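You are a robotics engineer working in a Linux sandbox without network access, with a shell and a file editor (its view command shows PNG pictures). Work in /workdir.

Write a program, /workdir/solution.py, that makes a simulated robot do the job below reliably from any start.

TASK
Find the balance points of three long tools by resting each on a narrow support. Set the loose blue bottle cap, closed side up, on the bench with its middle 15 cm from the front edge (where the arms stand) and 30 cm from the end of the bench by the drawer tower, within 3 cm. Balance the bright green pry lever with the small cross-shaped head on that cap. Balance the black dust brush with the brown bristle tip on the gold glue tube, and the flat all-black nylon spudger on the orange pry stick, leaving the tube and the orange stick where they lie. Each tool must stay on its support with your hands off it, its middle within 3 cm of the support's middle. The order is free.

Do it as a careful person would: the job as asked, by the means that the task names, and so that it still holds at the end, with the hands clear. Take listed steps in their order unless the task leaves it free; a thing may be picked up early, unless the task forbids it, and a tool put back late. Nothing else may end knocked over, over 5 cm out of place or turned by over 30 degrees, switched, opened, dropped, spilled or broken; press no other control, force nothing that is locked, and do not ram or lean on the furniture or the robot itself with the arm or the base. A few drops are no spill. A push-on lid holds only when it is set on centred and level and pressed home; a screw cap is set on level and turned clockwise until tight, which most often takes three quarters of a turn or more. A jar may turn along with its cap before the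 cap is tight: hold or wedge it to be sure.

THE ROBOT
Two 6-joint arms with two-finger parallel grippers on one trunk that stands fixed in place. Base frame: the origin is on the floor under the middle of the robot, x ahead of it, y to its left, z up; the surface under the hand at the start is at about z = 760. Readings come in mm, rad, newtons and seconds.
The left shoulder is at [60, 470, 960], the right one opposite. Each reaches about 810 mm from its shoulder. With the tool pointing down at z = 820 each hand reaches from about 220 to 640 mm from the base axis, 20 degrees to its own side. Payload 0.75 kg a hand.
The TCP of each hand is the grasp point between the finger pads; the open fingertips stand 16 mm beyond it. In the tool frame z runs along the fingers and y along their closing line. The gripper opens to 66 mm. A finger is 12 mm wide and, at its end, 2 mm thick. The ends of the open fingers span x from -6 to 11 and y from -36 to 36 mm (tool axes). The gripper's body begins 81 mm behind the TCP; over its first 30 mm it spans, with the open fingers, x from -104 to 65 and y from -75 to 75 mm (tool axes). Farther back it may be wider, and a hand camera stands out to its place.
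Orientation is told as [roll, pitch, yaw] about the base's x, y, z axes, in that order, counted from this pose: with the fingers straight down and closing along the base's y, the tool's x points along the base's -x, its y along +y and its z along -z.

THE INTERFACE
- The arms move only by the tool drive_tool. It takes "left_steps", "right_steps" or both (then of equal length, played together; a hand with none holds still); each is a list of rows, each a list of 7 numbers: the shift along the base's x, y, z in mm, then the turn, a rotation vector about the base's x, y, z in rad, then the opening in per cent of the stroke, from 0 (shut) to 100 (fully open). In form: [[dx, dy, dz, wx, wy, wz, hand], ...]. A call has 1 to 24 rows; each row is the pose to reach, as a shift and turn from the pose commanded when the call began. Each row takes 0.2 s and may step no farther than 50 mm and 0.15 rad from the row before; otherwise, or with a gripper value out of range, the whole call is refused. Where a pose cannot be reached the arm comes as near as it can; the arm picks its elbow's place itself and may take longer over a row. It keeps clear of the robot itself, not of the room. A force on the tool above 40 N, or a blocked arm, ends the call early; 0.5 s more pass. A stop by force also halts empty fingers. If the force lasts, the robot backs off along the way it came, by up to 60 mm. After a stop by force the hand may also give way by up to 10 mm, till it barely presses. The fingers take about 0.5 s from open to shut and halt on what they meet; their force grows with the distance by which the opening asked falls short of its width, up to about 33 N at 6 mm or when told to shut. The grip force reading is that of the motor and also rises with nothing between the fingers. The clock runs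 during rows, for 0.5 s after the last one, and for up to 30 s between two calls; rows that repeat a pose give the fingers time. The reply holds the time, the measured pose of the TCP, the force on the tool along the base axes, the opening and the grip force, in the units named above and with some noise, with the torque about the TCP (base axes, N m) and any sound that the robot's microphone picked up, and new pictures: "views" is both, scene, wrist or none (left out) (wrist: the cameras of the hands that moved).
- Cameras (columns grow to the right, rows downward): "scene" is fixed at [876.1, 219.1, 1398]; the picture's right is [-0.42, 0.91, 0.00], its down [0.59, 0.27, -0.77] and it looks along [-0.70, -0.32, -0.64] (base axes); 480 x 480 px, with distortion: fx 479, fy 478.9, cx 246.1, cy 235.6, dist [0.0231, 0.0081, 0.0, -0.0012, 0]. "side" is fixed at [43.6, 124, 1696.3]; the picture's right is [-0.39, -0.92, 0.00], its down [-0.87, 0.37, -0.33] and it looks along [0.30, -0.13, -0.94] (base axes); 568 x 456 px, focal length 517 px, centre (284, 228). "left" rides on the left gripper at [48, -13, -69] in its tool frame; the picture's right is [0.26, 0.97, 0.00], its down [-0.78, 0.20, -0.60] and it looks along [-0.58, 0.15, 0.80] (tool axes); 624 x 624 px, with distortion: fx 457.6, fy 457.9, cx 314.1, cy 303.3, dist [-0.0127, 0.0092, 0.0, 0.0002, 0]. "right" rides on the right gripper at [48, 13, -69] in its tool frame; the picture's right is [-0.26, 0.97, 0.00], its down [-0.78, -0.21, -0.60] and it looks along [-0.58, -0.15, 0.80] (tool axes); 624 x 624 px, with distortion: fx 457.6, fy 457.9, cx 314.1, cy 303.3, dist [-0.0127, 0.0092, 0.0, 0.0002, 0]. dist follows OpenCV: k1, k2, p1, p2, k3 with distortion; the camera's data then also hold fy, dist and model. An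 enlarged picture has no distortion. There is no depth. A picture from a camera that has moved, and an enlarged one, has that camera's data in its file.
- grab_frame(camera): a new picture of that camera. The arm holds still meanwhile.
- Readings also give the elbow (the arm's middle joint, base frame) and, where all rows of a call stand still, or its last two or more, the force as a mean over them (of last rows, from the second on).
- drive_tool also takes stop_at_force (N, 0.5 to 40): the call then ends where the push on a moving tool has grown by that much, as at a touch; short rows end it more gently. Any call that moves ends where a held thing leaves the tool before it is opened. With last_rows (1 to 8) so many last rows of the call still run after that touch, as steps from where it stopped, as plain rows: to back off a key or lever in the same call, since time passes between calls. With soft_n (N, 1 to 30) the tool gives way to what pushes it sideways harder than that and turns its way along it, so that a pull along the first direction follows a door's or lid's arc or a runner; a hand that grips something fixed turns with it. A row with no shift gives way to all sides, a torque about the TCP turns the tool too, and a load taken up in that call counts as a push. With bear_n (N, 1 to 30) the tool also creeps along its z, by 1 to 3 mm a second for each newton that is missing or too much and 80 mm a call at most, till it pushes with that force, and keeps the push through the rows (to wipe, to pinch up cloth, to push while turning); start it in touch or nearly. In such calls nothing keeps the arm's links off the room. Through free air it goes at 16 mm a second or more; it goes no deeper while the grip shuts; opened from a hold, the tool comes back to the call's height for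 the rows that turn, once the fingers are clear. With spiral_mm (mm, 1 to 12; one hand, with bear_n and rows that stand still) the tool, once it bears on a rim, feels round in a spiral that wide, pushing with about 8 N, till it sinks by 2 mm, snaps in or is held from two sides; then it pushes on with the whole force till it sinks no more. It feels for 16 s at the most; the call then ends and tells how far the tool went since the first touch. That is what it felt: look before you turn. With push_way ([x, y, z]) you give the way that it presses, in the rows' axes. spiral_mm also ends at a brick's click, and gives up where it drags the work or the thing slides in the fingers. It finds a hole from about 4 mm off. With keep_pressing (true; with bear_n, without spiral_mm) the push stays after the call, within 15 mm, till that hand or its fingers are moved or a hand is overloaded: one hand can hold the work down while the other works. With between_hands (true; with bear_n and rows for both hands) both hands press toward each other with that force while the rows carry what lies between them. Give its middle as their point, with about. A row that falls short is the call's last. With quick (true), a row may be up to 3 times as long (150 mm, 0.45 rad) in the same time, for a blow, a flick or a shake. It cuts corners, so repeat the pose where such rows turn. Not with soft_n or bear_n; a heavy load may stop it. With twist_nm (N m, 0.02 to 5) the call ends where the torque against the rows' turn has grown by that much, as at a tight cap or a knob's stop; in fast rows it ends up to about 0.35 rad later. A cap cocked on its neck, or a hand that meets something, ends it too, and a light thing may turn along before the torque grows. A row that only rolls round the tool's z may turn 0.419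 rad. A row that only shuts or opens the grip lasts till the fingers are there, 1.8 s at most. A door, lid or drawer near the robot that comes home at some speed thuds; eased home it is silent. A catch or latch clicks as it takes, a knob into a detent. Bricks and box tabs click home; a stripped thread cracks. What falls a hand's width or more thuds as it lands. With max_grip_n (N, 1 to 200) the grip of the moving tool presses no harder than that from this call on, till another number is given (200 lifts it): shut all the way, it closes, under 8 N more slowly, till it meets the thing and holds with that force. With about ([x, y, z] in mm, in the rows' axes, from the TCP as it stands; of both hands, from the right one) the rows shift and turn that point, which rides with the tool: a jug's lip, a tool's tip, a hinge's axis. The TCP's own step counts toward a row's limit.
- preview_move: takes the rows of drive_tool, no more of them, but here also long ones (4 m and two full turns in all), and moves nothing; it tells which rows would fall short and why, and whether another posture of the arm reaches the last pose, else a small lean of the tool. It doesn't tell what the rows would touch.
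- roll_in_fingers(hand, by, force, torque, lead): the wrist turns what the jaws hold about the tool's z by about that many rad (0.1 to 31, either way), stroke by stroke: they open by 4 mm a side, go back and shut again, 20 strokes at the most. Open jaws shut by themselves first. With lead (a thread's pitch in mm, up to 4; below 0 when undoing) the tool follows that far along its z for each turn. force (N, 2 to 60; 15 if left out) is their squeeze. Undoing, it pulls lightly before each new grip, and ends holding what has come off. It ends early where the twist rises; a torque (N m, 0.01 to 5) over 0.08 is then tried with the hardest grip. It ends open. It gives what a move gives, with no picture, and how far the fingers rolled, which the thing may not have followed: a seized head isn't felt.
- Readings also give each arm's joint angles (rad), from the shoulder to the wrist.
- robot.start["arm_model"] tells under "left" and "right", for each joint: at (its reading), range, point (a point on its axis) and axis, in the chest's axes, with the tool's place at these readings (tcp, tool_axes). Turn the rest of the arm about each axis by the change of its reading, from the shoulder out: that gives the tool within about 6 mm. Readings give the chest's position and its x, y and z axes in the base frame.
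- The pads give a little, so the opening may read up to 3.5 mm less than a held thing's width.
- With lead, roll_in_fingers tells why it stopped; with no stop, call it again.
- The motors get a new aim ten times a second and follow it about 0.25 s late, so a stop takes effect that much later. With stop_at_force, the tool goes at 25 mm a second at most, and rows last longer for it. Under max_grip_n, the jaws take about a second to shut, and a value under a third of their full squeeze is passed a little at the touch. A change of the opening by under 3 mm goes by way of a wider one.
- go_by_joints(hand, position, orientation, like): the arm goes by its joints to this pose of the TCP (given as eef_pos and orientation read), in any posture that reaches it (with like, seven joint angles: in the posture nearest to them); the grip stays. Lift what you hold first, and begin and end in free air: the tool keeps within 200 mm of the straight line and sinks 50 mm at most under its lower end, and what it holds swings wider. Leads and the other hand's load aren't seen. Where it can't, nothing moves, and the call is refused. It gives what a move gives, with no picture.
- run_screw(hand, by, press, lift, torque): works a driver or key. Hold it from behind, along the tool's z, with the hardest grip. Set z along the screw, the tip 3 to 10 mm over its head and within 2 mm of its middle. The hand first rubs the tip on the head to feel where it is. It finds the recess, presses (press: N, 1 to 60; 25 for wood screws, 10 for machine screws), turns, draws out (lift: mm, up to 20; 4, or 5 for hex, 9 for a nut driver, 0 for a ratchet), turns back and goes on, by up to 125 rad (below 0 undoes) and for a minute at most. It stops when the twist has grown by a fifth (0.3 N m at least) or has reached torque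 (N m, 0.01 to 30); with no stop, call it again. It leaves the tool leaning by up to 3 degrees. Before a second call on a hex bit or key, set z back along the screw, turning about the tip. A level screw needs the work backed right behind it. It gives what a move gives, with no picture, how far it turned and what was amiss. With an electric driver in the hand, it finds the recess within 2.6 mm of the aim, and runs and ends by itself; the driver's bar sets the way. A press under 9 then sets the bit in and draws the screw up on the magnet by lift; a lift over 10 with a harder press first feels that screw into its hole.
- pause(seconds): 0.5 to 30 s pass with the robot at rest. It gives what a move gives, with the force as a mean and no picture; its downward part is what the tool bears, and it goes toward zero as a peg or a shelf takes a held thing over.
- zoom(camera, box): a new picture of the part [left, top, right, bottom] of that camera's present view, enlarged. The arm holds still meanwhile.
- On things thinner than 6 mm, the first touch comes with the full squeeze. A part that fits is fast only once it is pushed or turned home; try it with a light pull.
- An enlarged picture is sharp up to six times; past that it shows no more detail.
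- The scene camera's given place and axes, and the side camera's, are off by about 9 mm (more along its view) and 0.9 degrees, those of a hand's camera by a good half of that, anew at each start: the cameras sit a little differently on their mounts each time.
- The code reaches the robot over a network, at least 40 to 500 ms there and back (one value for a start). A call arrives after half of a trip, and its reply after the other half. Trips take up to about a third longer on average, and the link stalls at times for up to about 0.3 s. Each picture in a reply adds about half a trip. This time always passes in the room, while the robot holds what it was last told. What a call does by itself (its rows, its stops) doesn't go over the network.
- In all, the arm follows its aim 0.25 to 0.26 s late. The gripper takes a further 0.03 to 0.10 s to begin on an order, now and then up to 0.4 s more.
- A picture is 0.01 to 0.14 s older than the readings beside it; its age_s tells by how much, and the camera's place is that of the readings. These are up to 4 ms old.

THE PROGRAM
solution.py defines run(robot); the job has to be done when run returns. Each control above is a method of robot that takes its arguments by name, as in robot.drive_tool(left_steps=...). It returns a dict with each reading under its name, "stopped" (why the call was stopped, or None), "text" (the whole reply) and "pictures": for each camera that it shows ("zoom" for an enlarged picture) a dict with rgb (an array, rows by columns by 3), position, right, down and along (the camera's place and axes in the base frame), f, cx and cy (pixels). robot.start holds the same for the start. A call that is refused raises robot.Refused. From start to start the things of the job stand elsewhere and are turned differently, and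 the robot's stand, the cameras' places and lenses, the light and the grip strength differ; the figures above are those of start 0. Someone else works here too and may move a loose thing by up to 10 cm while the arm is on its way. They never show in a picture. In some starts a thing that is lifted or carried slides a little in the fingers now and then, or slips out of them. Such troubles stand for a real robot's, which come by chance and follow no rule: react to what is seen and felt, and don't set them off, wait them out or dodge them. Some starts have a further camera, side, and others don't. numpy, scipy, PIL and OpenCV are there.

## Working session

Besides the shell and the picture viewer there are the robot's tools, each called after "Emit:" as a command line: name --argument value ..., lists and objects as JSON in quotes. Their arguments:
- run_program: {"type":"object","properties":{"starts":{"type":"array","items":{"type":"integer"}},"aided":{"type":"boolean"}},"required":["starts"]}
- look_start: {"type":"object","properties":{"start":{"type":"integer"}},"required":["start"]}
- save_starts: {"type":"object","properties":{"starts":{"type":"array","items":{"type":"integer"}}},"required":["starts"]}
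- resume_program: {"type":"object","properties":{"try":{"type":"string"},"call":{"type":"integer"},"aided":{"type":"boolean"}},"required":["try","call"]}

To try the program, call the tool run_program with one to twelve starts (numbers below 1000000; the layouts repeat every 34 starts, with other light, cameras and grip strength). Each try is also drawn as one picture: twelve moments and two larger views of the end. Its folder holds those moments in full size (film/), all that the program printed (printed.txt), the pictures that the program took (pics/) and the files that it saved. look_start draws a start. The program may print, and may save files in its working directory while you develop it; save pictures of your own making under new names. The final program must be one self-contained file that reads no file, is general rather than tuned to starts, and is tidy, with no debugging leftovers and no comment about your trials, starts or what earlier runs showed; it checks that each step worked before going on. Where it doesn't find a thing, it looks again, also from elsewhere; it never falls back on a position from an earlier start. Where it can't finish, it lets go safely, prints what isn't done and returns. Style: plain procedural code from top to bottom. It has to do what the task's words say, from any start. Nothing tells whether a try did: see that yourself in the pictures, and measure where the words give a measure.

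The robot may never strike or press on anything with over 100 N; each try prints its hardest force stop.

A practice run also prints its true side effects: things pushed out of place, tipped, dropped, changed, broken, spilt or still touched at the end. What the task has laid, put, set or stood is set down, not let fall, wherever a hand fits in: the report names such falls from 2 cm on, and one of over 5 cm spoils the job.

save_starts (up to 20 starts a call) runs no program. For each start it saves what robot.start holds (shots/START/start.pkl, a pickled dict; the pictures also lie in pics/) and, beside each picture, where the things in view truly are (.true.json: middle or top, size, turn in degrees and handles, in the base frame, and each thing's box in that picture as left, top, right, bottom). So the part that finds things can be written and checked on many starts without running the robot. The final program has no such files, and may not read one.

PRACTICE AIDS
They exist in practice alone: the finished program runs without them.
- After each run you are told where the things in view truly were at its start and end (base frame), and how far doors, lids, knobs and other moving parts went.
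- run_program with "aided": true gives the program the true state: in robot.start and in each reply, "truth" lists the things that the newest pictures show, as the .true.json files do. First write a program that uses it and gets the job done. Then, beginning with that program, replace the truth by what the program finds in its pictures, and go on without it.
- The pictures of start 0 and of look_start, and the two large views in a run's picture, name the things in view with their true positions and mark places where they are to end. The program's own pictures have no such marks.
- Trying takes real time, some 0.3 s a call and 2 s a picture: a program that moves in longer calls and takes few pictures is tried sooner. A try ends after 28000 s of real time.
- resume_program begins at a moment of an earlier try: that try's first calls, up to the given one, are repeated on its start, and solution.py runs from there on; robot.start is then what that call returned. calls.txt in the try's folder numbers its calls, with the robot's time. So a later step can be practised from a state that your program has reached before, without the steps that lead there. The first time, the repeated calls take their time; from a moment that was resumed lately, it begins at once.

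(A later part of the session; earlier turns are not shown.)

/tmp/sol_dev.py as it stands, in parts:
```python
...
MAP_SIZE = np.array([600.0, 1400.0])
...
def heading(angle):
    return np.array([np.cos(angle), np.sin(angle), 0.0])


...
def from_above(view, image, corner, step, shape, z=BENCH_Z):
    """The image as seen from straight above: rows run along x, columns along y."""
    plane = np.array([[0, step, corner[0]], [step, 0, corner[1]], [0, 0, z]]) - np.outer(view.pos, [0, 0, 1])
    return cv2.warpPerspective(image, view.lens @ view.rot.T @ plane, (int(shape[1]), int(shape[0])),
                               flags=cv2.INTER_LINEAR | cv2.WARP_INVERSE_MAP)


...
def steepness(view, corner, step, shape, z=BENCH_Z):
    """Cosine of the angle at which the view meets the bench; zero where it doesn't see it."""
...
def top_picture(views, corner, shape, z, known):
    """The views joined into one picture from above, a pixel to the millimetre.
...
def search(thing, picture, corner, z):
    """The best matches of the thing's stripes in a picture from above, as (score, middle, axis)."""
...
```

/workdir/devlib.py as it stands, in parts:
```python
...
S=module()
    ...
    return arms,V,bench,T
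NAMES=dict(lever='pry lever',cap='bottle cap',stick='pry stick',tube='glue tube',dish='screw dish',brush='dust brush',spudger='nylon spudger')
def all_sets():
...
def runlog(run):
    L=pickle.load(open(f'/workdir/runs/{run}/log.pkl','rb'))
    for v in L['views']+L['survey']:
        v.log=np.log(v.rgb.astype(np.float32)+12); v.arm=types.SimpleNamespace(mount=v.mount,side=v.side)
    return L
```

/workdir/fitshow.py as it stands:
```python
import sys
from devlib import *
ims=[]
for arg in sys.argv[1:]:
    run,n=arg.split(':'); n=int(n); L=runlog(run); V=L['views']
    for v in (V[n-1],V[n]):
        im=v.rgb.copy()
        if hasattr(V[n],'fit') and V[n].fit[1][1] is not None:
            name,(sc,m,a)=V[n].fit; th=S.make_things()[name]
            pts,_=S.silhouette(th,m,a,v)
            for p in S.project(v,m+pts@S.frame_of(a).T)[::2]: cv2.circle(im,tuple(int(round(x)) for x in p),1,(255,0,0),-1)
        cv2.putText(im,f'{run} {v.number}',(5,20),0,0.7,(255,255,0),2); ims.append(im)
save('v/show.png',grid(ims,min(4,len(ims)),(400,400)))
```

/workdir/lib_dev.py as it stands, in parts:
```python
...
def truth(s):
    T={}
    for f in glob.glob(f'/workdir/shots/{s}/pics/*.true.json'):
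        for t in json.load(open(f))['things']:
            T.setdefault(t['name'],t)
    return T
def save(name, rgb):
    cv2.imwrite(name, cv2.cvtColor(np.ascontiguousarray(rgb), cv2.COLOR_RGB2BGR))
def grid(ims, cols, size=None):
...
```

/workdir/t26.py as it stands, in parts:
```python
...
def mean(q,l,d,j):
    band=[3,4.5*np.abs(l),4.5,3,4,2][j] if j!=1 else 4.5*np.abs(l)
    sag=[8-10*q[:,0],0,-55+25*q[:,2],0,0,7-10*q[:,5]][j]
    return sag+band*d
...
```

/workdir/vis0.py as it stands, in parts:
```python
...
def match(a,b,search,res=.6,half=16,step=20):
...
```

```bash
cd /workdir && python fitshow.py 022_start115:47 022_start115:81 022_start106:46 022_start106:79
```

```text
(no output)
```

View /workdir/v/show.png

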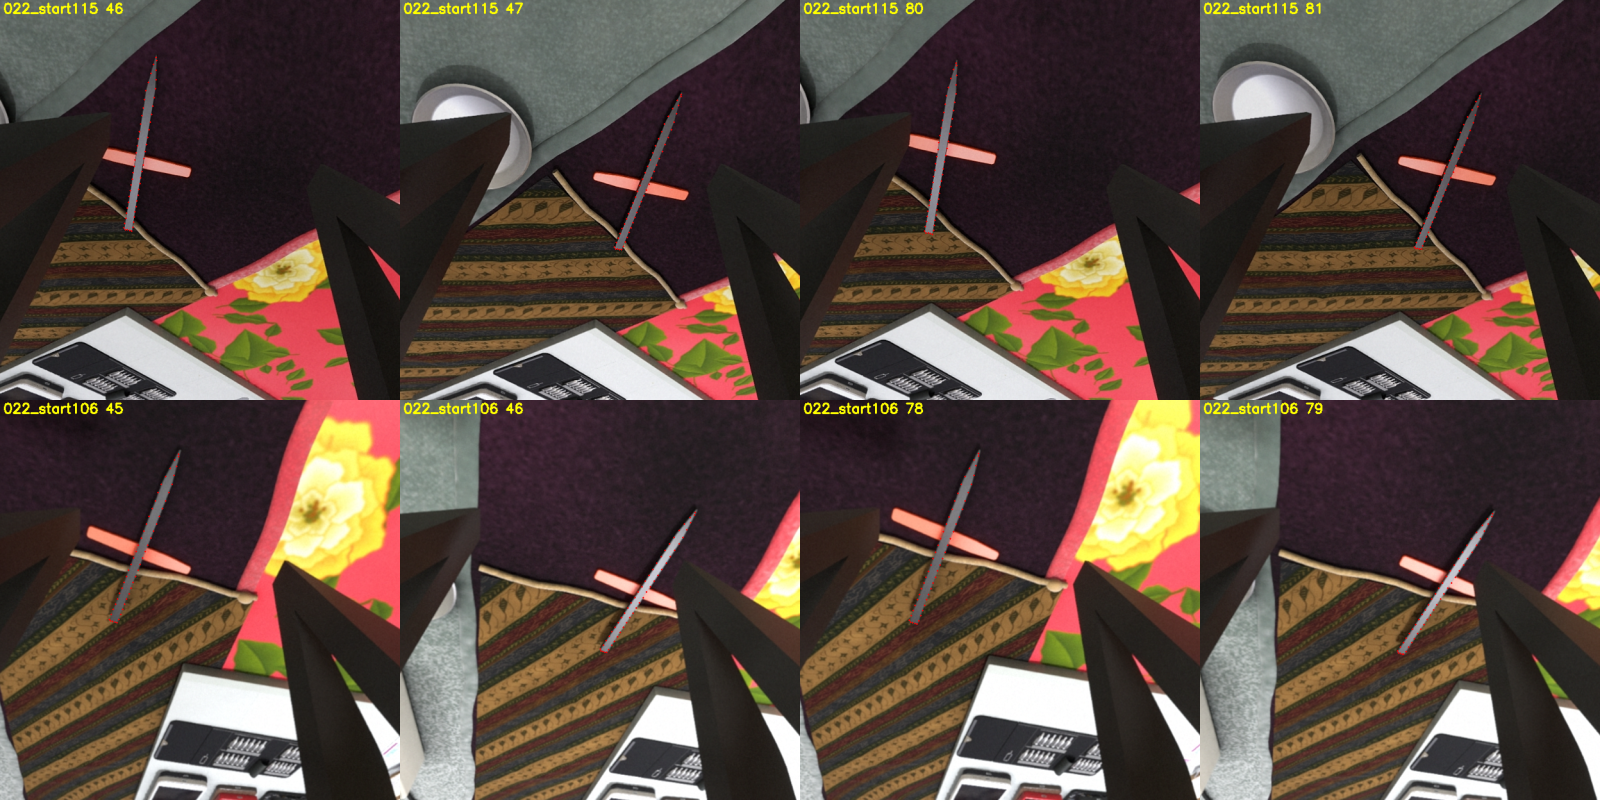

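```bash
cd /workdir && cat lib_dev.py | head -50; cat t37.py | head -40; ls shots | tr '\n' ' '
```

```text
import pickle, json, glob, os, numpy as np, cv2
def load(s):
    return pickle.load(open(f'/workdir/shots/{s}/start.pkl','rb'))
def truth(s):
    T={}
    for f in glob.glob(f'/workdir/shots/{s}/pics/*.true.json'):
        for t in json.load(open(f))['things']:
            T.setdefault(t['name'],t)
    return T
def save(name, rgb):
    cv2.imwrite(name, cv2.cvtColor(np.ascontiguousarray(rgb), cv2.COLOR_RGB2BGR))
def grid(ims, cols, size=None):
    if size: ims=[cv2.resize(i,size,interpolation=cv2.INTER_AREA) for i in ims]
    h=max(i.shape[0] for i in ims); w=max(i.shape[1] for i in ims)
    rows=(len(ims)+cols-1)//cols
    G=np.zeros((rows*h,cols*w,3),np.uint8)
    for k,i in enumerate(ims):
        G[k//cols*h:k//cols*h+i.shape[0],k%cols*w:k%cols*w+i.shape[1]]=i
    return G
# offline planning over all layouts from the true start places
from devlib import *
import types,json
L=runlog('017_start46')
bare=np.unpackbits(L['bare']).reshape(1200,2800).astype(bool)
for s in range(34):
    T=truth(s); rb=types.SimpleNamespace(start=load(s))
    work=types.SimpleNamespace(arms=[S.make_arm(rb,'left'),S.make_arm(rb,'right')],things=S.make_things(),room=np.full_like(L['room'],100),inward=np.array([1.,0,0]),bench=types.SimpleNamespace(bare=np.ones_like(bare)))
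    ok=True
    for n,t in work.things.items():
        if NAMES[n] not in T: ok=False; print(s,'missing',n); break
        o=T[NAMES[n]]; t.middle=np.array(o['centre'],float); t.axis=S.heading(np.radians(o['yaw']+90))
    if not ok: continue
    work.goal=np.r_[work.things['tube'].middle[:2]-(31,107),760]
    line=[]
    for n in ('brush',):
        t=work.things[n]; pl=S.resting_places(work,t); c,g,p=S.plan(work,t,pl)
        txt='%s %.1f'%(n[:2],c)
        if n=='brush' or (c>1.5 and n!='cap'):
            c,g,p=S.plan(work,t,S.spare_places(work,t,(p or pl[0])))
            txt+=' >%.1f %s p%.2f'%(c,g.arm.side[0],S.hand_angles(g.rot)[1]) if g else ' >NONE'
            if g: t.axis=p.frame[:,0]; t.middle=p.point-t.balance*t.axis
            c,g,p=S.plan(work,t,S.resting_places(work,t)); txt+=' >%.1f'%c
        if g:
            txt+=' %s p%.2f g%d'%(g.arm.side[0],S.hand_angles(g.rot)[1],round(g.grip*np.sign(t.axis[0]))); t.axis=p.frame[:,0]; t.middle=p.point-t.balance*t.axis
        line.append(txt.replace('-0.00','0').replace('0.00','0'))
    print(s,' | '.join(line),end=';  ')
0 1 10 11 12 13 14 15 16 17 18 19 2 20 21 22 23 24 25 26 27 28 29 3 30 31 32 33 34 35 36 37 38 39 4 5 6 7 8 9 
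```

```bash
cd /workdir && cat > t39.py <<'E'
from devlib import *
L=runlog('022_start106'); V=L['survey']+[v for v in L['views'] if v.pos[2]>940]
corner=np.array([230.,-20.]); step=0.4; shape=(900,1150)
pic=np.zeros((*shape,3),np.uint8); best=np.zeros(shape,np.float32)
for v in L['survey']:
    f=S.from_above(v,v.rgb,corner,step,shape); c=S.steepness(v,corner,step,shape); b=c>best; pic[b]=f[b]; best[b]=c[b]
pic=(255*(pic/255.)**0.7).astype(np.uint8)
pic2=pic.copy()
for s in range(34):
    T=truth(s); tube=np.array(T['glue tube']['centre'][:2]); o=T['pry stick']
    c=np.array(o['centre'][:2])-tube+(391,-93)+(6,1); a=S.heading(np.radians(o['yaw']+90))[:2]
    P=lambda p:tuple(int(x) for x in ((p-corner)/step)[::-1])
    cv2.line(pic,P(c-40*a),P(c+40*a),(0,255,255),2); cv2.putText(pic,str(s),P(c),0,0.6,(255,255,255),2)
save('v/show.png',pic[::-1,::-1][::-1,::-1])
E
python t39.py
```

```text
(no output)
```

View /workdir/v/show.png

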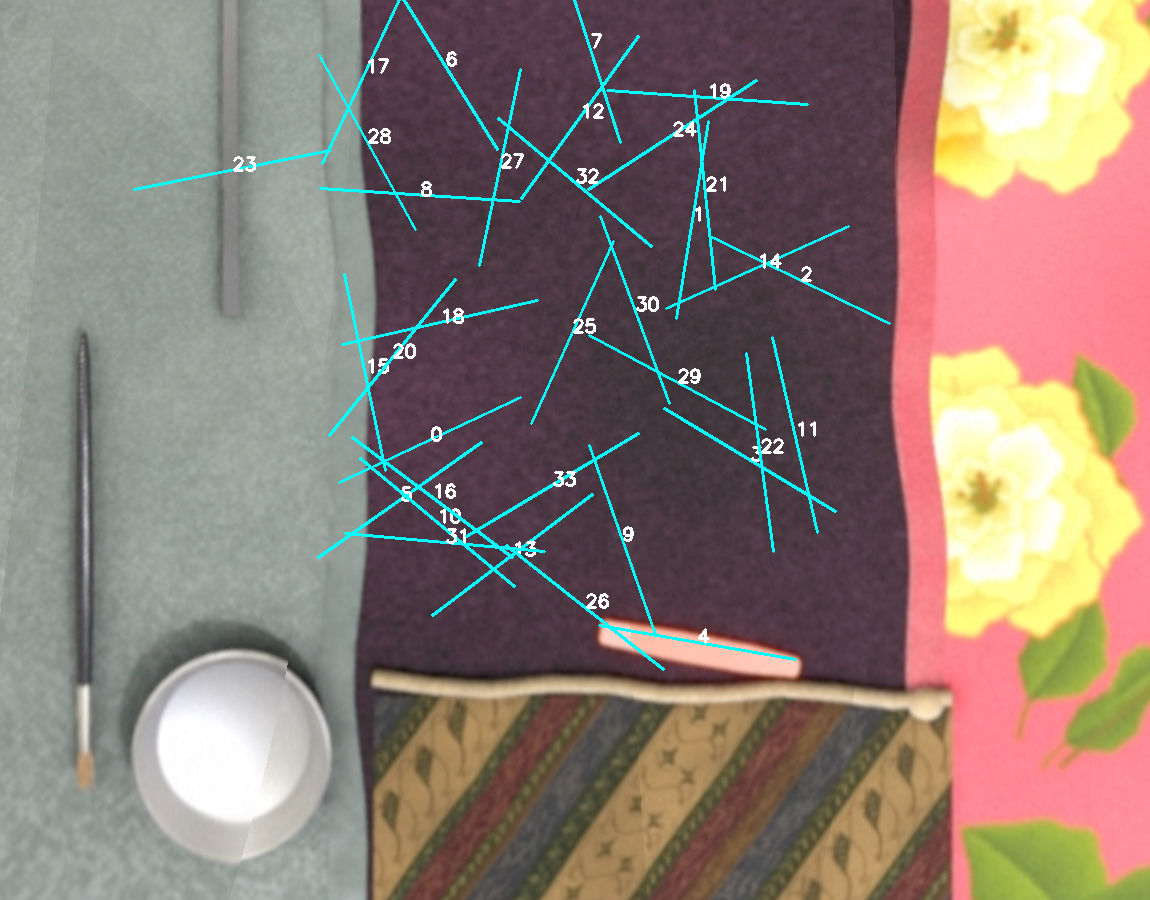

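```bash
cd /workdir && cat > t40.py <<'E'
from devlib import *
import re
ims=[]
for d in sorted(glob.glob('runs/022_*'))[:12]:
    L=runlog(d[5:]); V=L['survey']
    pic=S.top_picture(V,S.MAP_CORNER,S.MAP_SIZE.astype(int),760.,[])
    light=pic[...,:3].mean(axis=2)
    hat=cv2.morphologyEx(light,cv2.MORPH_TOPHAT,cv2.getStructuringElement(cv2.MORPH_ELLIPSE,(11,11)))
    m=(hat>0.3).astype(np.uint8)
    n,lab,st,_=cv2.connectedComponentsWithStats(m)
    keep=(np.hypot(st[:,2],st[:,3])>45); keep[0]=False
    im=np.clip(np.exp(pic[...,:3])-12,0,255).astype(np.uint8)
    im[m>0]=(0,0,255); im[keep[lab]]=(0,255,0)
    im=im[100:520,400:1250].copy(); cv2.putText(im,d[-3:],(5,20),0,0.7,(255,255,0),2)
    ims.append(im)
save('v/show.png',grid(ims,3,(567,280)))
E
python t40.py
```

```text
(no output)
```

View /workdir/v/show.png

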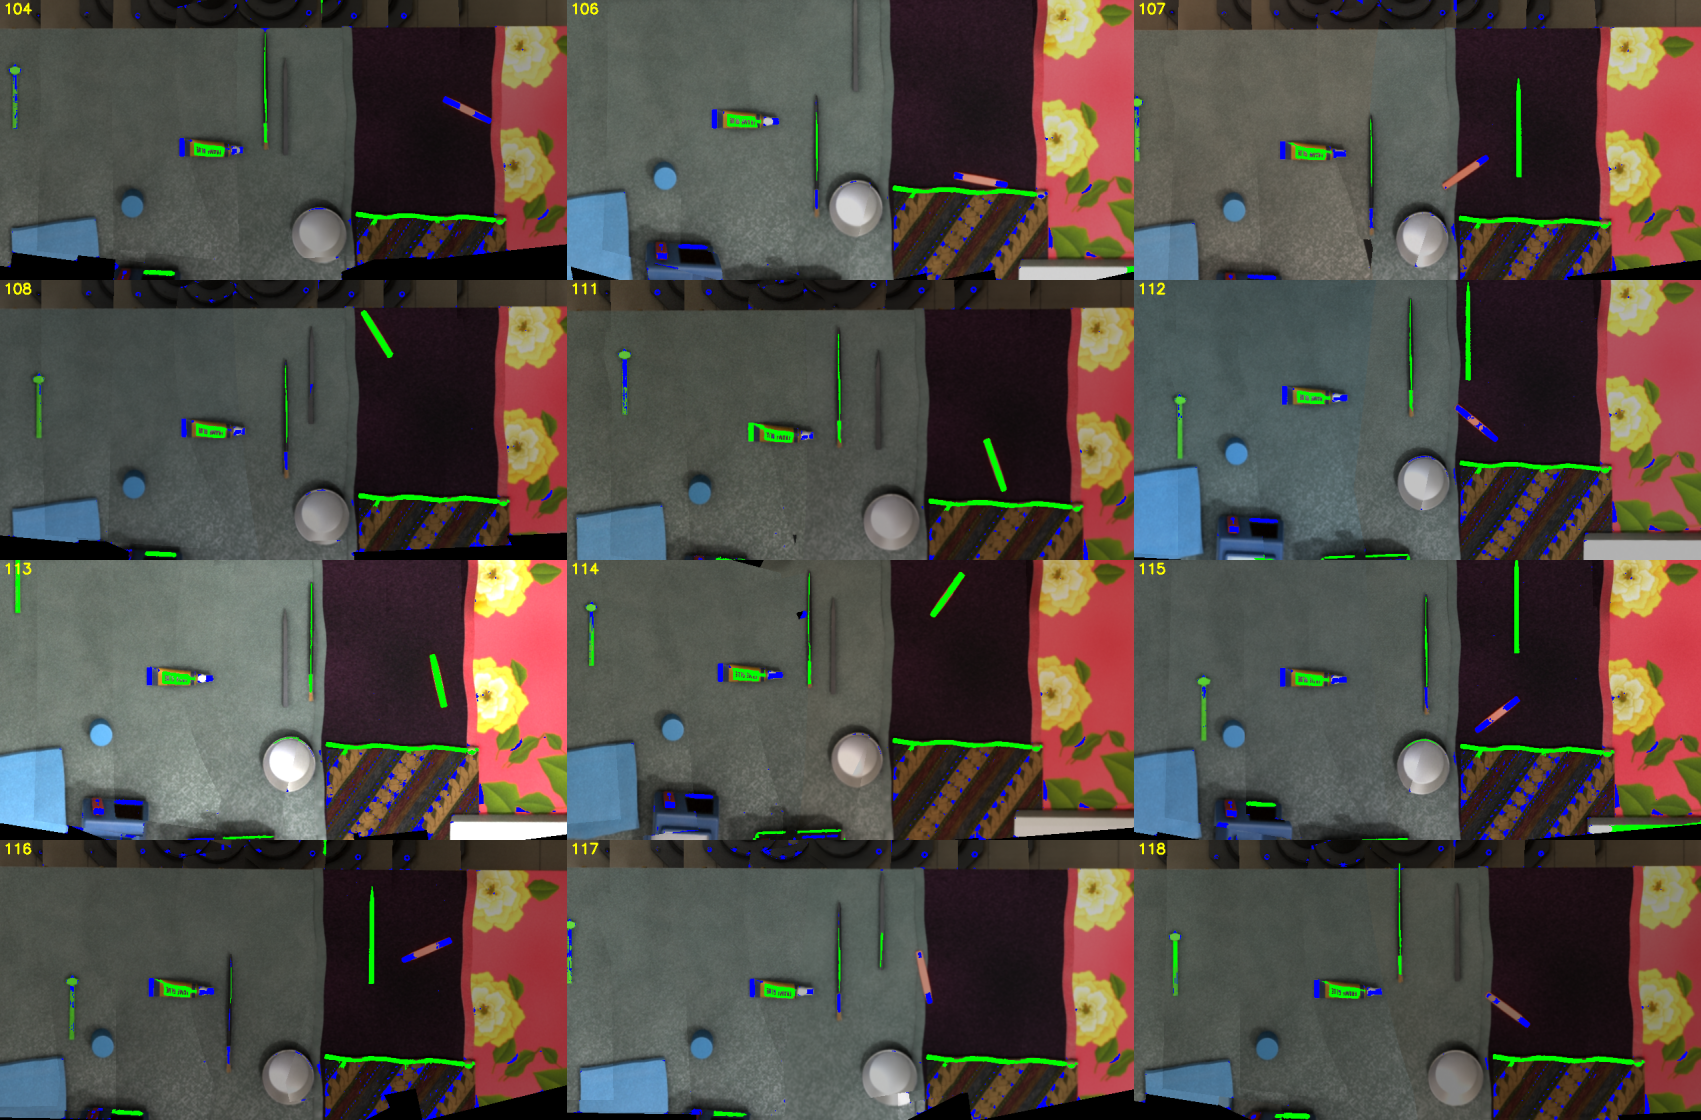

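```bash
cd /workdir && sed -n 1,62p runs/022_start114/trace.txt | cut -c1-190
```

```text
calibrated True
bench [214.0, -487.0] 0.0 goal [364.0, -187.0, 760.0]
rough lever 0.46 ([329.1, -324.0, 762.5], -0.1)
rough cap 0.30 ([465.5, -203.7, 768.0], 22.8)
rough stick 0.63 ([271.4, 209.8, 761.5], 143.8)
rough tube 0.28 ([387.1, -87.7, 769.0], 86.9)
rough brush 0.37 ([321.4, 3.4, 763.6], -0.1)
rough spudger 0.20 ([346.1, 39.3, 762.0], -0.5)
 see 0 right ok aim [237.0, -23.9, 116.3] err [2.6, -3.6, -12.1] [-0.0, -0.5, 3.5] shift [6.4, -2.5, -9.2] [-5.0, -5.2, 4.4] w 66.0 F [8.3, 16.5, -1.2]
 see 1 right ok aim [237.1, 60.1, 116.3] err [-0.8, -2.2, 1.8] [-0.2, -1.2, -1.6] shift [6.6, -3.4, -10.4] [-5.0, -6.0, 2.5] w 66.0 F [-1.2, -3.8, 1.3]
close brush 0.34 ([320.6, 3.7, 5.0], -0.3, 'tilt', -0.5)
 see 2 right ok aim [300.9, -70.7, 116.3] err [-3.2, 0.8, 3.6] [-0.7, 1.5, 1.4] shift [3.6, -2.3, -9.1] [-5.8, -4.3, 4.3] w 66.0 F [5.4, 9.7, -1.7]
 see 3 right ok aim [384.8, -75.2, 116.3] err [-2.8, 2.7, 0.6] [-0.8, 0.6, -0.8] shift [-0.1, -1.5, -8.5] [-6.5, -3.7, 3.5] w 66.0 F [-3.1, -2.4, 0.4]
close tube 0.22 ([388.6, -85.3, 9.0], 89.4, 'tilt', 0.0)
balanced? brush apart 111.5 lift 0.0 tilt 0.0 gap 39.4
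plan brush 1.06 right [346.7, 3.5, 760.7] [-0.01  0.15  0.  ] hold [23.2, 0.0, 0.6] end [385.1, -103.3, 773.0] [-0.49  0.15  0.32]
plan brush 0.17 right [346.7, 3.5, 760.0] [-0.01  0.    0.  ] hold [23.0, 0.0, -3.6] end [385.1, -193.3, 763.6] [0.5 0.  0.2]
 see 4 right ok aim [346.7, 3.5, 45.0] err [-1.6, -0.3, -2.8] [0.7, -0.4, 0.6] shift [0.8, -3.0, -8.3] [-5.9, -4.2, 4.0] w 19.2 F [5.9, 9.2, 2.4]
  still brush 0.38 [-0.0, -0.1, 0.0] shown 0.31
 see 5 right ok aim [346.7, 3.5, 11.0] err [-1.4, 0.2, 4.5] [0.3, -0.2, 0.0] shift [0.2, -3.0, -7.6] [-5.9, -4.2, 4.4] w 19.2 F [1.3, 3.2, 2.4]
  still brush 0.42 [-0.0, -0.2, 0.0] shown 0.22
 see 6 right ok aim [346.7, 3.5, -0.5] err [0.4, 0.4, 3.9] [0.4, -0.2, -0.1] shift [-0.3, -3.0, -7.2] [-5.8, -4.4, 4.5] w 19.2 F [-12.5, -17.6, 2.7]
 see 7 right ok aim [346.7, 3.5, -1.0] err [0.1, -0.2, 3.6] [0.2, -0.0, -0.0] shift [-0.2, -2.9, -7.2] [-5.7, -4.4, 4.6] w 19.2 F [-11.2, -16.3, 1.4]
 see 8 right ok aim [346.7, 3.5, -1.0] err [0.1, -0.2, 4.0] [0.1, -0.1, -0.0] shift [-0.3, -3.0, -7.2] [-5.7, -4.5, 4.5] w 19.2 F [-11.1, -18.2, 1.7]
STOPPED 84.7 stopped in row 2 (right hand): the held thing left the tool; the commanded pose is now the measured one
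grip brush 0.0 [348.8, 5.0, 766.9]
TROUBLE the jaws missed the brush
 see 9 right ok aim [260.3, 37.3, 151.8] err [-0.7, 1.8, -6.9] [0.2, -0.6, -0.5] shift [-2.4, -3.5, -19.2] [-5.5, -4.6, 4.2] w 66.0 F [10.3, 14.5, -1.0]
 see 10 right ok aim [259.7, -46.7, 151.8] err [1.3, 1.9, 3.0] [0.3, 0.3, 0.4] shift [-3.6, -3.1, -18.0] [-5.8, -3.8, 5.1] w 66.0 F [3.2, 5.8, -5.4]
close brush 0.35 ([321.5, 5.0, 4.6], -1.9, 'tilt', -0.1)
 see 11 right ok aim [262.2, -70.1, 116.3] err [12.6, 2.8, 18.8] [0.9, -1.8, -0.9] shift [5.5, -1.4, -9.2] [-5.6, -4.7, 4.1] w 66.0 F [-6.0, -11.1, -2.8]
 see 12 right ok aim [346.2, -71.0, 116.3] err [-4.5, -0.9, 8.1] [-0.1, 0.3, 0.1] shift [1.9, -1.7, -9.0] [-6.2, -4.0, 3.8] w 66.0 F [-5.2, -4.7, -0.3]
close tube 0.21 ([388.7, -85.3, 9.0], 89.3, 'tilt', 0.0)
balanced? brush apart 112.7 lift 0.0 tilt 0.0 gap 38.8
plan brush 1.06 right [346.6, 4.3, 760.7] [-0.03  0.15  0.  ] hold [23.2, 0.0, 0.6] end [385.1, -103.3, 773.0] [-0.49  0.15  0.32]
plan brush 0.16 right [346.6, 4.3, 760.0] [-0.03  0.    0.  ] hold [23.0, 0.0, -3.6] end [325.1, -163.3, 763.6] [-0.5 -0.   0.2]
 see 13 right ok aim [346.6, 4.3, 45.0] err [-0.3, 1.2, 11.9] [1.1, -1.2, -0.0] shift [0.5, -2.6, -8.6] [-6.0, -4.6, 3.8] w 19.6 F [2.1, 2.2, 2.7]
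  still brush 0.47 [-0.0, -0.1, 0.0] shown 0.35
 see 14 right ok aim [346.6, 4.3, 11.0] err [0.0, 0.5, 8.2] [0.5, -0.3, 0.5] shift [-0.2, -3.0, -7.9] [-5.9, -4.5, 4.3] w 19.6 F [-6.8, -10.1, 0.9]
  still brush 0.41 [-0.0, -0.2, 0.0] shown 0.24
 see 15 right ok aim [346.6, 4.3, -0.5] err [0.4, 0.4, 6.0] [0.6, -0.4, 0.1] shift [-0.3, -3.1, -7.4] [-5.8, -4.6, 4.5] w 19.6 F [4.4, 9.5, 1.3]
 see 16 right ok aim [346.6, 4.3, -1.0] err [1.0, 0.9, 7.8] [0.6, -0.3, 0.1] shift [-0.5, -3.3, -7.5] [-5.7, -4.5, 4.3] w 19.6 F [1.2, 4.0, 2.0]
 see 17 right ok aim [346.6, 4.3, -1.0] err [1.9, 1.0, 7.3] [0.7, -0.5, 0.1] shift [-0.3, -2.9, -7.3] [-5.6, -4.5, 4.4] w 19.6 F [-3.0, -5.2, 0.3]
grip brush 0.0 [348.5, 5.1, 766.2]
TROUBLE the jaws missed the brush
 see 18 right ok aim [261.4, 38.7, 151.8] err [-0.7, -1.9, -7.5] [-0.1, -0.2, -0.3] shift [-2.5, -3.6, -19.2] [-5.6, -4.6, 4.2] w 66.0 F [11.5, 15.2, 0.8]
 see 19 right ok aim [258.6, -45.2, 151.8] err [1.7, 0.2, 4.4] [-0.2, 0.7, 0.5] shift [-3.0, -3.1, -18.0] [-5.7, -3.9, 5.0] w 66.0 F [8.4, 12.3, -0.8]
close brush 0.36 ([321.4, 5.0, 4.5], -2.0, 'tilt', 0.1)
 see 20 right ok aim [262.4, -70.0, 116.3] err [10.2, 0.5, 10.9] [0.0, -1.2, -0.6] shift [5.6, -1.4, -9.0] [-5.6, -4.7, 4.3] w 66.0 F [1.2, -0.1, 2.0]
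 see 21 right ok aim [346.3, -71.0, 116.3] err [-1.8, 0.7, 2.8] [-0.3, 0.3, -0.3] shift [1.4, -1.6, -8.9] [-6.2, -4.0, 3.8] w 66.0 F [-3.5, -3.7, -0.7]
close tube 0.21 ([388.7, -85.4, 9.0], 89.4, 'tilt', 0.0)
balanced? brush apart 112.6 lift 0.0 tilt 0.0 gap 38.8
plan brush 1.06 right [346.9, 4.3, 760.7] [-0.03  0.15  0.  ] hold [23.2, -0.0, 0.6] end [385.2, -103.3, 773.0] [-0.49  0.15  0.32]
plan brush 0.16 right [346.9, 4.3, 760.0] [-0.03  0.    0.  ] hold [23.0, -0.0, -3.6] end [325.2, -163.3, 763.6] [-0.5 -0.   0.2]
 see 22 right ok aim [346.9, 4.3, 45.0] err [-0.9, -1.7, 8.3] [0.7, -0.5, 0.5] shift [0.8, -2.8, -8.5] [-5.9, -4.4, 3.8] w 21.0 F [-1.4, -1.4, 1.5]
  still brush 0.44 [0.0, -0.1, 0.0] shown 0.33
 see 23 right ok aim [346.9, 4.3, 11.0] err [-0.6, 0.9, 6.4] [0.6, -0.0, 0.6] shift [-0.1, -2.8, -7.9] [-5.8, -4.3, 4.2] w 19.0 F [-8.3, -11.2, 0.6]
  still brush 0.43 [-0.0, -0.2, 0.0] shown 0.23
 see 24 right ok aim [346.9, 4.3, -0.5] err [1.2, 0.6, 6.9] [0.5, -0.5, 0.3] shift [-0.2, -2.8, -7.6] [-5.6, -4.3, 4.4] w 19.0 F [-12.2, -18.6, 2.4]
 see 25 right ok aim [346.9, 4.3, -1.0] err [1.0, 0.4, 8.0] [0.4, -0.3, -0.1] shift [-0.2, -3.1, -7.3] [-5.7, -4.2, 4.4] w 19.0 F [3.5, 5.0, 2.3]
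 see 26 right ok aim [346.9, 4.3, -1.0] err [0.3, 0.3, 4.7] [0.3, -0.2, 0.2] shift [0.0, -3.1, -7.4] [-5.7, -4.3, 4.5] w 19.0 F [-3.3, -5.0, 1.5]
grip brush 0.6 [348.6, 4.9, 765.9]
```

```bash
cd /workdir && cat > t41.py <<'E'
from devlib import *
import sys
L=runlog(sys.argv[1]); a,b=int(sys.argv[2]),int(sys.argv[3])
np.set_printoptions(precision=0,suppress=True,linewidth=220,floatmode='fixed',sign=' ')
f=lambda x:' '.join('%4.0f'%v for v in 1000*x)
for m in L['moves']:
    if a<=m['view']<=b:
        print('%2d'%m['view'],m['side'][0],int(m['learn']),'step',f(m['path'][-1]-m['path'][0]),'| lead',f(m['aims'][-1]-m['path'][-1]),'| last',f(m['last']-m['path'][-1]),'| err',f(m['q']-m['path'][-1]),'| dz/dq',' '.join('%4.0f'%v for v in m['jac'][2][1:4]))
E
python t41.py 022_start114 0 32
```

```text
 0 l 1 step    0   -8 -108   -0  115    0 | lead    0  -20   -5    0    4    0 | last    0  -10   -2    0    2    0 | err    5    7   -1   -2   -2    3 | dz/dq -489 -297   -0
 0 r 1 step -225 -510  579   -2  -78 -224 | lead   -3  -20    5   -2    4   -3 | last   -2  -10    2   -1    2   -1 | err    2  -13  -13    4   15    2 | dz/dq -231 -295    1
 0 l 1 step -742 -496  806   90  115 -746 | lead   -5  -25    6   -1    6   -4 | last   -4  -15    4    0    4   -3 | err  -14  -19   -7   13   15   -6 | dz/dq -255 -205   19
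 0 l 1 step  302  138 -143  107  -27  285 | lead    8   25    1   -4  -14    5 | last    7   16    4   -6  -12    3 | err    5   -1   -6    4    9   13 | dz/dq -303 -212   40
 0 l 1 step  216  204 -280   80   19  218 | lead    4   22    3   -4   -5   -2 | last    3   12    6   -5   -8   -3 | err    2    1    8    2   -7    8 | dz/dq -376 -228   56
 0 l 1 step  168  228 -354   16   34  185 | lead    2   17   -6   -2    7   -5 | last    1    7   -4   -3    4   -6 | err   -0    3  -16   -4    9    5 | dz/dq -456 -251   59
 0 l 1 step   75  230 -385 -167  175 -414 | lead    1   12    5    0    4  -12 | last   -0    2    7    2    1  -11 | err   -7    2    2   12    6   -6 | dz/dq -496 -244   28
 0 l 1 step -644 -1164 1501 -153 -614 -178 | lead    1   -4   12  -12  -23   -4 | last    2    5   10  -11  -20   -3 | err   10    4  -15    1    6   -0 | dz/dq -234 -292    0
 0 r 1 step -340  370 -280  -17  371 -338 | lead   -5   27    7   -6   -9   -4 | last   -3   18    9   -5  -11   -2 | err   -3   11    7    4   -4   -4 | dz/dq -246 -194   -2
 0 r 1 step  324   35  -62  135   -4  312 | lead    3   17    1   -3  -14    3 | last    1   10    3   -5  -12    2 | err   -7   -2    6   -3   -8   -3 | dz/dq -265 -203   23
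 0 r 1 step  277  146 -192  112    2  268 | lead    6   19   -8   -1   -1    5 | last    4   12   -6   -3   -3    4 | err    6   -2    0   -0   -4   10 | dz/dq -322 -217   45
 0 r 1 step  197  227 -330   75   51  211 | lead    4   21  -14   -0    5    0 | last    2   13  -11   -2    3   -1 | err    3   12   -8   -7   -2    4 | dz/dq -402 -233   58
 0 r 1 step  182  330 -543 -168  153 -296 | lead    3    8   -7    1   11   -7 | last    1    1   -4    2    9   -6 | err   -4   -3    9    5   -2   -6 | dz/dq -488 -246   26
 0 r 1 step  204 -265  672  -13 -749  652 | lead    3  -16    5   -2   -1   -1 | last    2   -8    2   -0    0   -2 | err    2   15   10   -8   -4   -2 | dz/dq -476 -288   20
 1 r 1 step   66  290 -551   -4  255  157 | lead    3    9  -17    4   14    0 | last    2   -1  -14    6   12   -1 | err    4   -5   -1   -7   10    1 | dz/dq -557 -308   21
 2 r 1 step -239 -315  558   38 -205 -305 | lead   -4  -29   -4   10   -0   -5 | last   -2  -18   -6    8    1   -4 | err    1   -8    5   -1   -3    7 | dz/dq -465 -285   25
 3 r 1 step -143  151 -244  -16   85 -100 | lead   -4   13  -16    5    8   -6 | last   -3    3  -14    6    7   -5 | err    2   10  -17   -2   10    2 | dz/dq -512 -295   24
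 4 r 1 step  143  145 -236   -9   55  148 | lead    3    9  -10    8    4   -2 | last    1   -0   -8    9    3   -3 | err   -2    6    2   -0   -5   -3 | dz/dq -554 -307   23
 4 r 1 step    2   63   92    6 -158  -17 | lead    3    5   -3   15    3   -6 | last    1   -4   -4   14    4   -5 | err    4    2    7    2  -10    3 | dz/dq -553 -295   22
 5 r 1 step   -2   62  -10    2  -38    1 | lead   -5    3  -13   15    8   -2 | last   -4   -6  -12   13    9   -3 | err    1  -12   11    1   -5    6 | dz/dq -554 -288   21
 6 r 0 step   -2   34   -9    1  -18   -5 | lead   -6    9  -22   13   12   -8 | last   -4   -1  -19   12   12   -7 | err   -1   -6   -0    1    2    3 | dz/dq -556 -286   21
 7 r 0 step    0   11   -6    0    2   -2 | lead   -2    9  -21   12   14   -8 | last   -2   -1  -19   12   13   -7 | err   -1   -9    5    2    1    1 | dz/dq -555 -285   22
 8 r 0 step    1    9   -6   -1   -0    0 | lead   -1    9  -21    9   13   -5 | last   -2   -1  -19   10   13   -5 | err   -0   -8    2   -1    5   -0 | dz/dq -555 -285   22
 9 r 0 step   -0  -47  -16   -4   62    8 | lead   -3  -29  -19    8   13   -2 | last   -3  -20  -17   10   13   -3 | err   -1   -4   -8   -4    7    4 | dz/dq -558 -297   21
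 9 r 1 step    0  -73  -99   -6  171   21 | lead   -2  -29  -14    8    9   -1 | last   -2  -20  -12    9    9   -2 | err   -1   -1  -25   -7   16   -2 | dz/dq -561 -312   21
 9 r 1 step   52 -219  351  370 -252 -136 | lead    1  -28   -5   12    7   -9 | last   -1  -19   -8   11    8   -7 | err    3    0  -19  -12    9   17 | dz/dq -541 -336   79
10 r 1 step -107 -234  355   50  -47 -173 | lead   -5  -23    7   14   -4  -13 | last   -3  -14    5   13   -4  -12 | err   -1   -4   -0   -0  -12    4 | dz/dq -463 -317   81
11 r 1 step  121   59  -37 -398   65  330 | lead   -0   11  -11    7    3   -3 | last   -2    2   -9    8    3   -5 | err   -2  -15  -12   -9    9    5 | dz/dq -454 -296   18
12 r 1 step -142  162 -196   26   81 -164 | lead   -5   12   -6   12    2  -14 | last   -3    2   -4   10    2  -13 | err    1  -21    7   -1    1   -4 | dz/dq -487 -294   24
13 r 1 step   81  255 -399  -12  128  136 | lead    1    9   -7    9    4   -1 | last   -1   -1   -5   10    4   -3 | err    0  -10   -2   -5    3    3 | dz/dq -554 -310   22
13 r 1 step   -0   79   98   11 -166  -24 | lead   -4    8   -8   15    9   -8 | last   -3   -2  -10   14    9   -7 | err    1  -21    0   -3    2    6 | dz/dq -556 -301   22
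14 r 1 step   -5   85   -2   13  -54  -21 | lead   -6   14  -18   15   10  -10 | last   -4    3  -17   14   10   -8 | err    1  -15    3   -3    2    3 | dz/dq -556 -290   22
15 r 0 step   -0   38   -4    1  -23    3 | lead   -4   18  -20   16   10   -4 | last   -3    6  -18   15   10   -6 | err   -0  -16   12    0   -7    2 | dz/dq -556 -287   22
16 r 0 step   -0   19  -15    0    9    1 | lead   -3   18  -19   14   10   -4 | last   -3    6  -17   14   10   -6 | err   -0  -16    3   -2    2   -2 | dz/dq -557 -288   22
17 r 0 step    1   17   -7   -0    1    1 | lead   -1   18  -19   13   10   -5 | last   -2    6  -17   13   10   -6 | err   -1  -16    7   -3   -3   -0 | dz/dq -557 -288   21
18 r 0 step   -0  -47  -16   -4   62    8 | lead   -3  -29  -16   10    9   -4 | last   -3  -18  -14   12    9   -6 | err   -0   -1   -8   -2    5    0 | dz/dq -558 -296   22
18 r 1 step    0  -75 -102   -7  176   22 | lead   -2  -30   -4   10    3   -3 | last   -2  -19   -3   12    3   -5 | err   -0    2   -2   -4   -4    2 | dz/dq -559 -309   22
18 r 1 step   51 -218  321  363 -231 -155 | lead   -0  -28    8   19    5  -16 | last   -2  -16    6   18    5  -14 | err   -3   -5   -7   -5   11    7 | dz/dq -539 -334   80
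19 r 1 step  -97 -234  353   45  -58 -161 | lead   -4  -20    9   15    3  -16 | last   -3   -9    7   14    3  -15 | err   -3   -2   -9   -5    8    8 | dz/dq -462 -316   81
20 r 1 step  120   56  -26 -393   48  321 | lead    1   24   -4    9   -2   -6 | last   -1   12   -2   10   -2   -8 | err   -1   -3   -2   -8    5    3 | dz/dq -451 -291   18
21 r 1 step -143  149 -205   23   83 -155 | lead   -5   21   -9   13    1  -14 | last   -3   10   -7   11    1  -12 | err   -2   -3   -5   -2   -2   -5 | dz/dq -490 -293   23
22 r 1 step   82  239 -390  -11  134  131 | lead    1   13   -6   10    4   -4 | last   -1    2   -4   11    4   -5 | err    0    2  -10   -3    4    1 | dz/dq -555 -308   22
22 r 1 step   -0   66  106    9 -166  -22 | lead   -3   14   -8   16    9  -11 | last   -3    2  -10   15    9  -10 | err   -1  -19    9    2    2   -8 | dz/dq -553 -298   22
23 r 1 step   -0   82   -8    5  -57   -3 | lead   -4   20  -19   16    8  -10 | last   -3    8  -18   15    8   -8 | err   -0  -12    2    1    1   -4 | dz/dq -556 -290   22
24 r 0 step   -0   34   -4   -3  -22    9 | lead   -4   22  -20   11   10   -3 | last   -3   10  -19   12   10   -4 | err    0  -15    6   -4   -2    0 | dz/dq -557 -287   21
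25 r 0 step    0   18   -9    2    3    4 | lead   -2   22  -20   16   10   -3 | last   -3   10  -19   15   10   -5 | err   -0  -17    5   -2    1    4 | dz/dq -557 -287   21
26 r 0 step    1   17   -5    2   -3   -3 | lead   -2   22  -20   16   10  -10 | last   -2   10  -19   15   10   -8 | err    0  -11    5    0    1   -1 | dz/dq -556 -286   21
27 r 0 step   -0  -46  -16   -3   63    8 | lead   -3  -29  -16   11    9   -4 | last   -3  -17  -14   13    9   -5 | err   -1   -6    0   -4    1    4 | dz/dq -557 -295   21
27 r 1 step    0  -76 -102   -6  176   21 | lead   -2  -31   -4   12    3   -4 | last   -2  -19   -2   13    3   -5 | err   -1   -1   -4   -5    2    0 | dz/dq -558 -309   21
27 r 1 step   53 -213  319  365 -240 -156 | lead    1  -26   11   21    1  -18 | last   -1  -14   10   20    1  -16 | err    1    1    3   -3   -4   10 | dz/dq -540 -333   79
28 r 1 step -103 -238  340   44  -39 -165 | lead   -3  -20   11   17    0  -19 | last   -2   -8   10   16    0  -17 | err    5   -4    1   -2   -0    8 | dz/dq -461 -315   81
29 r 1 step  111   58  -37 -396   58  322 | lead    1   26   -3   11   -4   -7 | last   -0   14   -1   12   -4   -9 | err    0   -5    3   -8    0    4 | dz/dq -450 -290   18
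30 r 1 step -144  151 -209   23   86 -158 | lead   -5   23   -7   13    2  -14 | last   -3   11   -6   12    2  -12 | err   -0   -1  -13   -3   11   -3 | dz/dq -490 -293   23
31 r 1 step   83  243 -392   -8  126  118 | lead    1   15   -4   10    3   -3 | last   -1    3   -2   11    3   -4 | err   -0   -2   -5   -2    5   -0 | dz/dq -555 -308   23
31 r 1 step    0   70  101    8 -168  -21 | lead   -2   18  -10   16    9   -9 | last   -2    6  -11   14    8   -7 | err    1  -14   -1   -2    6   -0 | dz/dq -556 -299   22
32 r 1 step   -4   79   -5   12  -55  -13 | lead   -6   23  -17   15    8   -9 | last   -5   10  -16   14    8   -8 | err   -0  -12    9   -3   -2    1 | dz/dq -557 -289   22
```

```bash
cd /workdir && python - <<'E'
import glob,re,numpy as np
R={};G={}
for f in sorted(glob.glob('runs/02[12]_*/trace.txt')):
    L=open(f).read().split('\n')
    for i,l in enumerate(L):
        m=re.match(r'release (\w+) off (\[.*?\])',l)
        if m and not ('106' in f or '115' in f) :
            k=0
            aim=re.search(r'aim (\[.*?\])',L[i-1]).group(1)
            while 'aim' in L[i-1-k] and abs(eval(re.search(r'aim (\[.*?\])',L[i-1-k]).group(1))[2]-eval(aim)[2])<0.3: k+=1
            R.setdefault(m.group(1)+('_low' if m.group(1)=='brush' and eval(aim)[2]<5 else ''),[]).append((eval(m.group(2)),k))
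        m=re.match(r'grip (\w+) ([\d.]+) (\[.*?\])',l)
        if m:
            e=re.search(r'aim (\[.*?\]) err (\[.*?\])',L[i-1])
            if e: G.setdefault(m.group(1),[]).append(eval(e.group(1))[2]+eval(e.group(2))[2])
for k,v in R.items():
    a=np.array([x[0] for x in v]); print(k,'z',np.sort(a[:,2]).tolist(),'\n  n',[x[1] for x in v],'\n  xy sd',a[:,:2].std(0).round(2),'max',np.abs(a[:,:2]).max(0))
for k,v in G.items(): print(k,np.sort(v).round(1).tolist())
E
```

```text
brush_low z [-0.3, -0.1, -0.0, 0.6, 0.7, 0.7, 0.8, 0.9, 1.0, 1.0, 1.0, 1.1, 1.2, 1.4, 1.7, 1.7] 
  n [3, 3, 3, 3, 3, 1, 3, 3, 3, 3, 3, 3, 3, 1, 3, 3] 
  xy sd [0.73 1.03] max [1.2 2.2]
brush z [-1.6, -1.2, -1.0, -0.7, -0.7, -0.6, -0.5, -0.3, -0.3, -0.2, -0.1, -0.0, 0.1, 0.5, 0.5, 0.6] 
  n [3, 1, 3, 2, 1, 1, 2, 1, 1, 3, 3, 3, 1, 1, 1, 3] 
  xy sd [0.55 0.9 ] max [1.2 1.9]
spudger z [-1.7, -1.5, -1.4, -1.0, -0.9, -0.6, -0.5, -0.4, -0.2, 0.0, 0.0, -0.0, 0.2, 0.3, 0.3, 0.4] 
  n [2, 1, 2, 1, 1, 2, 1, 1, 1, 1, 2, 1, 1, 1, 1, 1] 
  xy sd [0.74 0.55] max [1.9 0.9]
cap z [-0.6, -0.1, -0.1, -0.1, -0.1, -0.1, -0.1, 0.0, 0.1, 0.1, 0.1, 0.2, 0.2, 0.3, 0.3, 1.4] 
  n [2, 1, 1, 3, 1, 1, 1, 1, 1, 1, 1, 3, 2, 1, 1, 2] 
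  xy sd [0.56 0.66] max [1.7 1.2]
lever z [-0.9, -0.6, -0.5, -0.4, -0.4, -0.4, -0.3, -0.3, -0.1, 0.1, 0.1, 0.2, 0.2, 0.3, 0.5, 0.5, 0.8] 
  n [2, 2, 3, 1, 1, 1, 1, 1, 1, 1, 3, 1, 1, 1, 3, 3, 3] 
  xy sd [0.49 0.65] max [0.9 1.5]
brush [-0.5, 0.4, 0.5, 0.6, 0.7, 0.8, 0.9, 1.1, 1.2, 1.2, 1.2, 1.4, 1.4, 1.4, 1.4, 1.5, 1.6, 1.6, 1.7, 1.7, 1.7, 1.7, 1.8, 1.8, 1.9, 2.2, 2.6, 2.7, 2.9, 3.3, 3.3, 3.4, 3.6, 3.7, 3.7, 4.0, 4.1, 6.3]
spudger [-0.6, -0.4, -0.1, 0.1, 0.2, 0.4, 0.4, 0.5, 0.5, 0.7, 0.8, 0.9, 1.0, 1.3, 1.3, 1.5, 1.8, 1.8, 2.0, 2.1, 2.2, 2.3, 2.4, 2.4, 2.6, 2.6, 2.6, 3.1, 3.1, 3.5, 3.6, 3.8, 4.0, 4.3, 4.3, 4.4, 7.5, 7.6, 7.7, 7.9]
cap [0.6, 0.8, 1.4, 1.8, 2.0, 2.0, 2.2, 2.3, 2.5, 2.6, 2.8, 2.9, 3.1, 3.7, 3.7, 3.7, 3.8, 3.9]
lever [0.1, 0.4, 0.4, 0.4, 0.4, 0.5, 0.5, 0.6, 0.6, 0.6, 0.7, 0.8, 0.8, 0.9, 1.0, 1.1, 1.1, 1.5, 1.5, 1.6, 1.8, 1.9, 2.0, 2.2, 2.2, 2.2]
```

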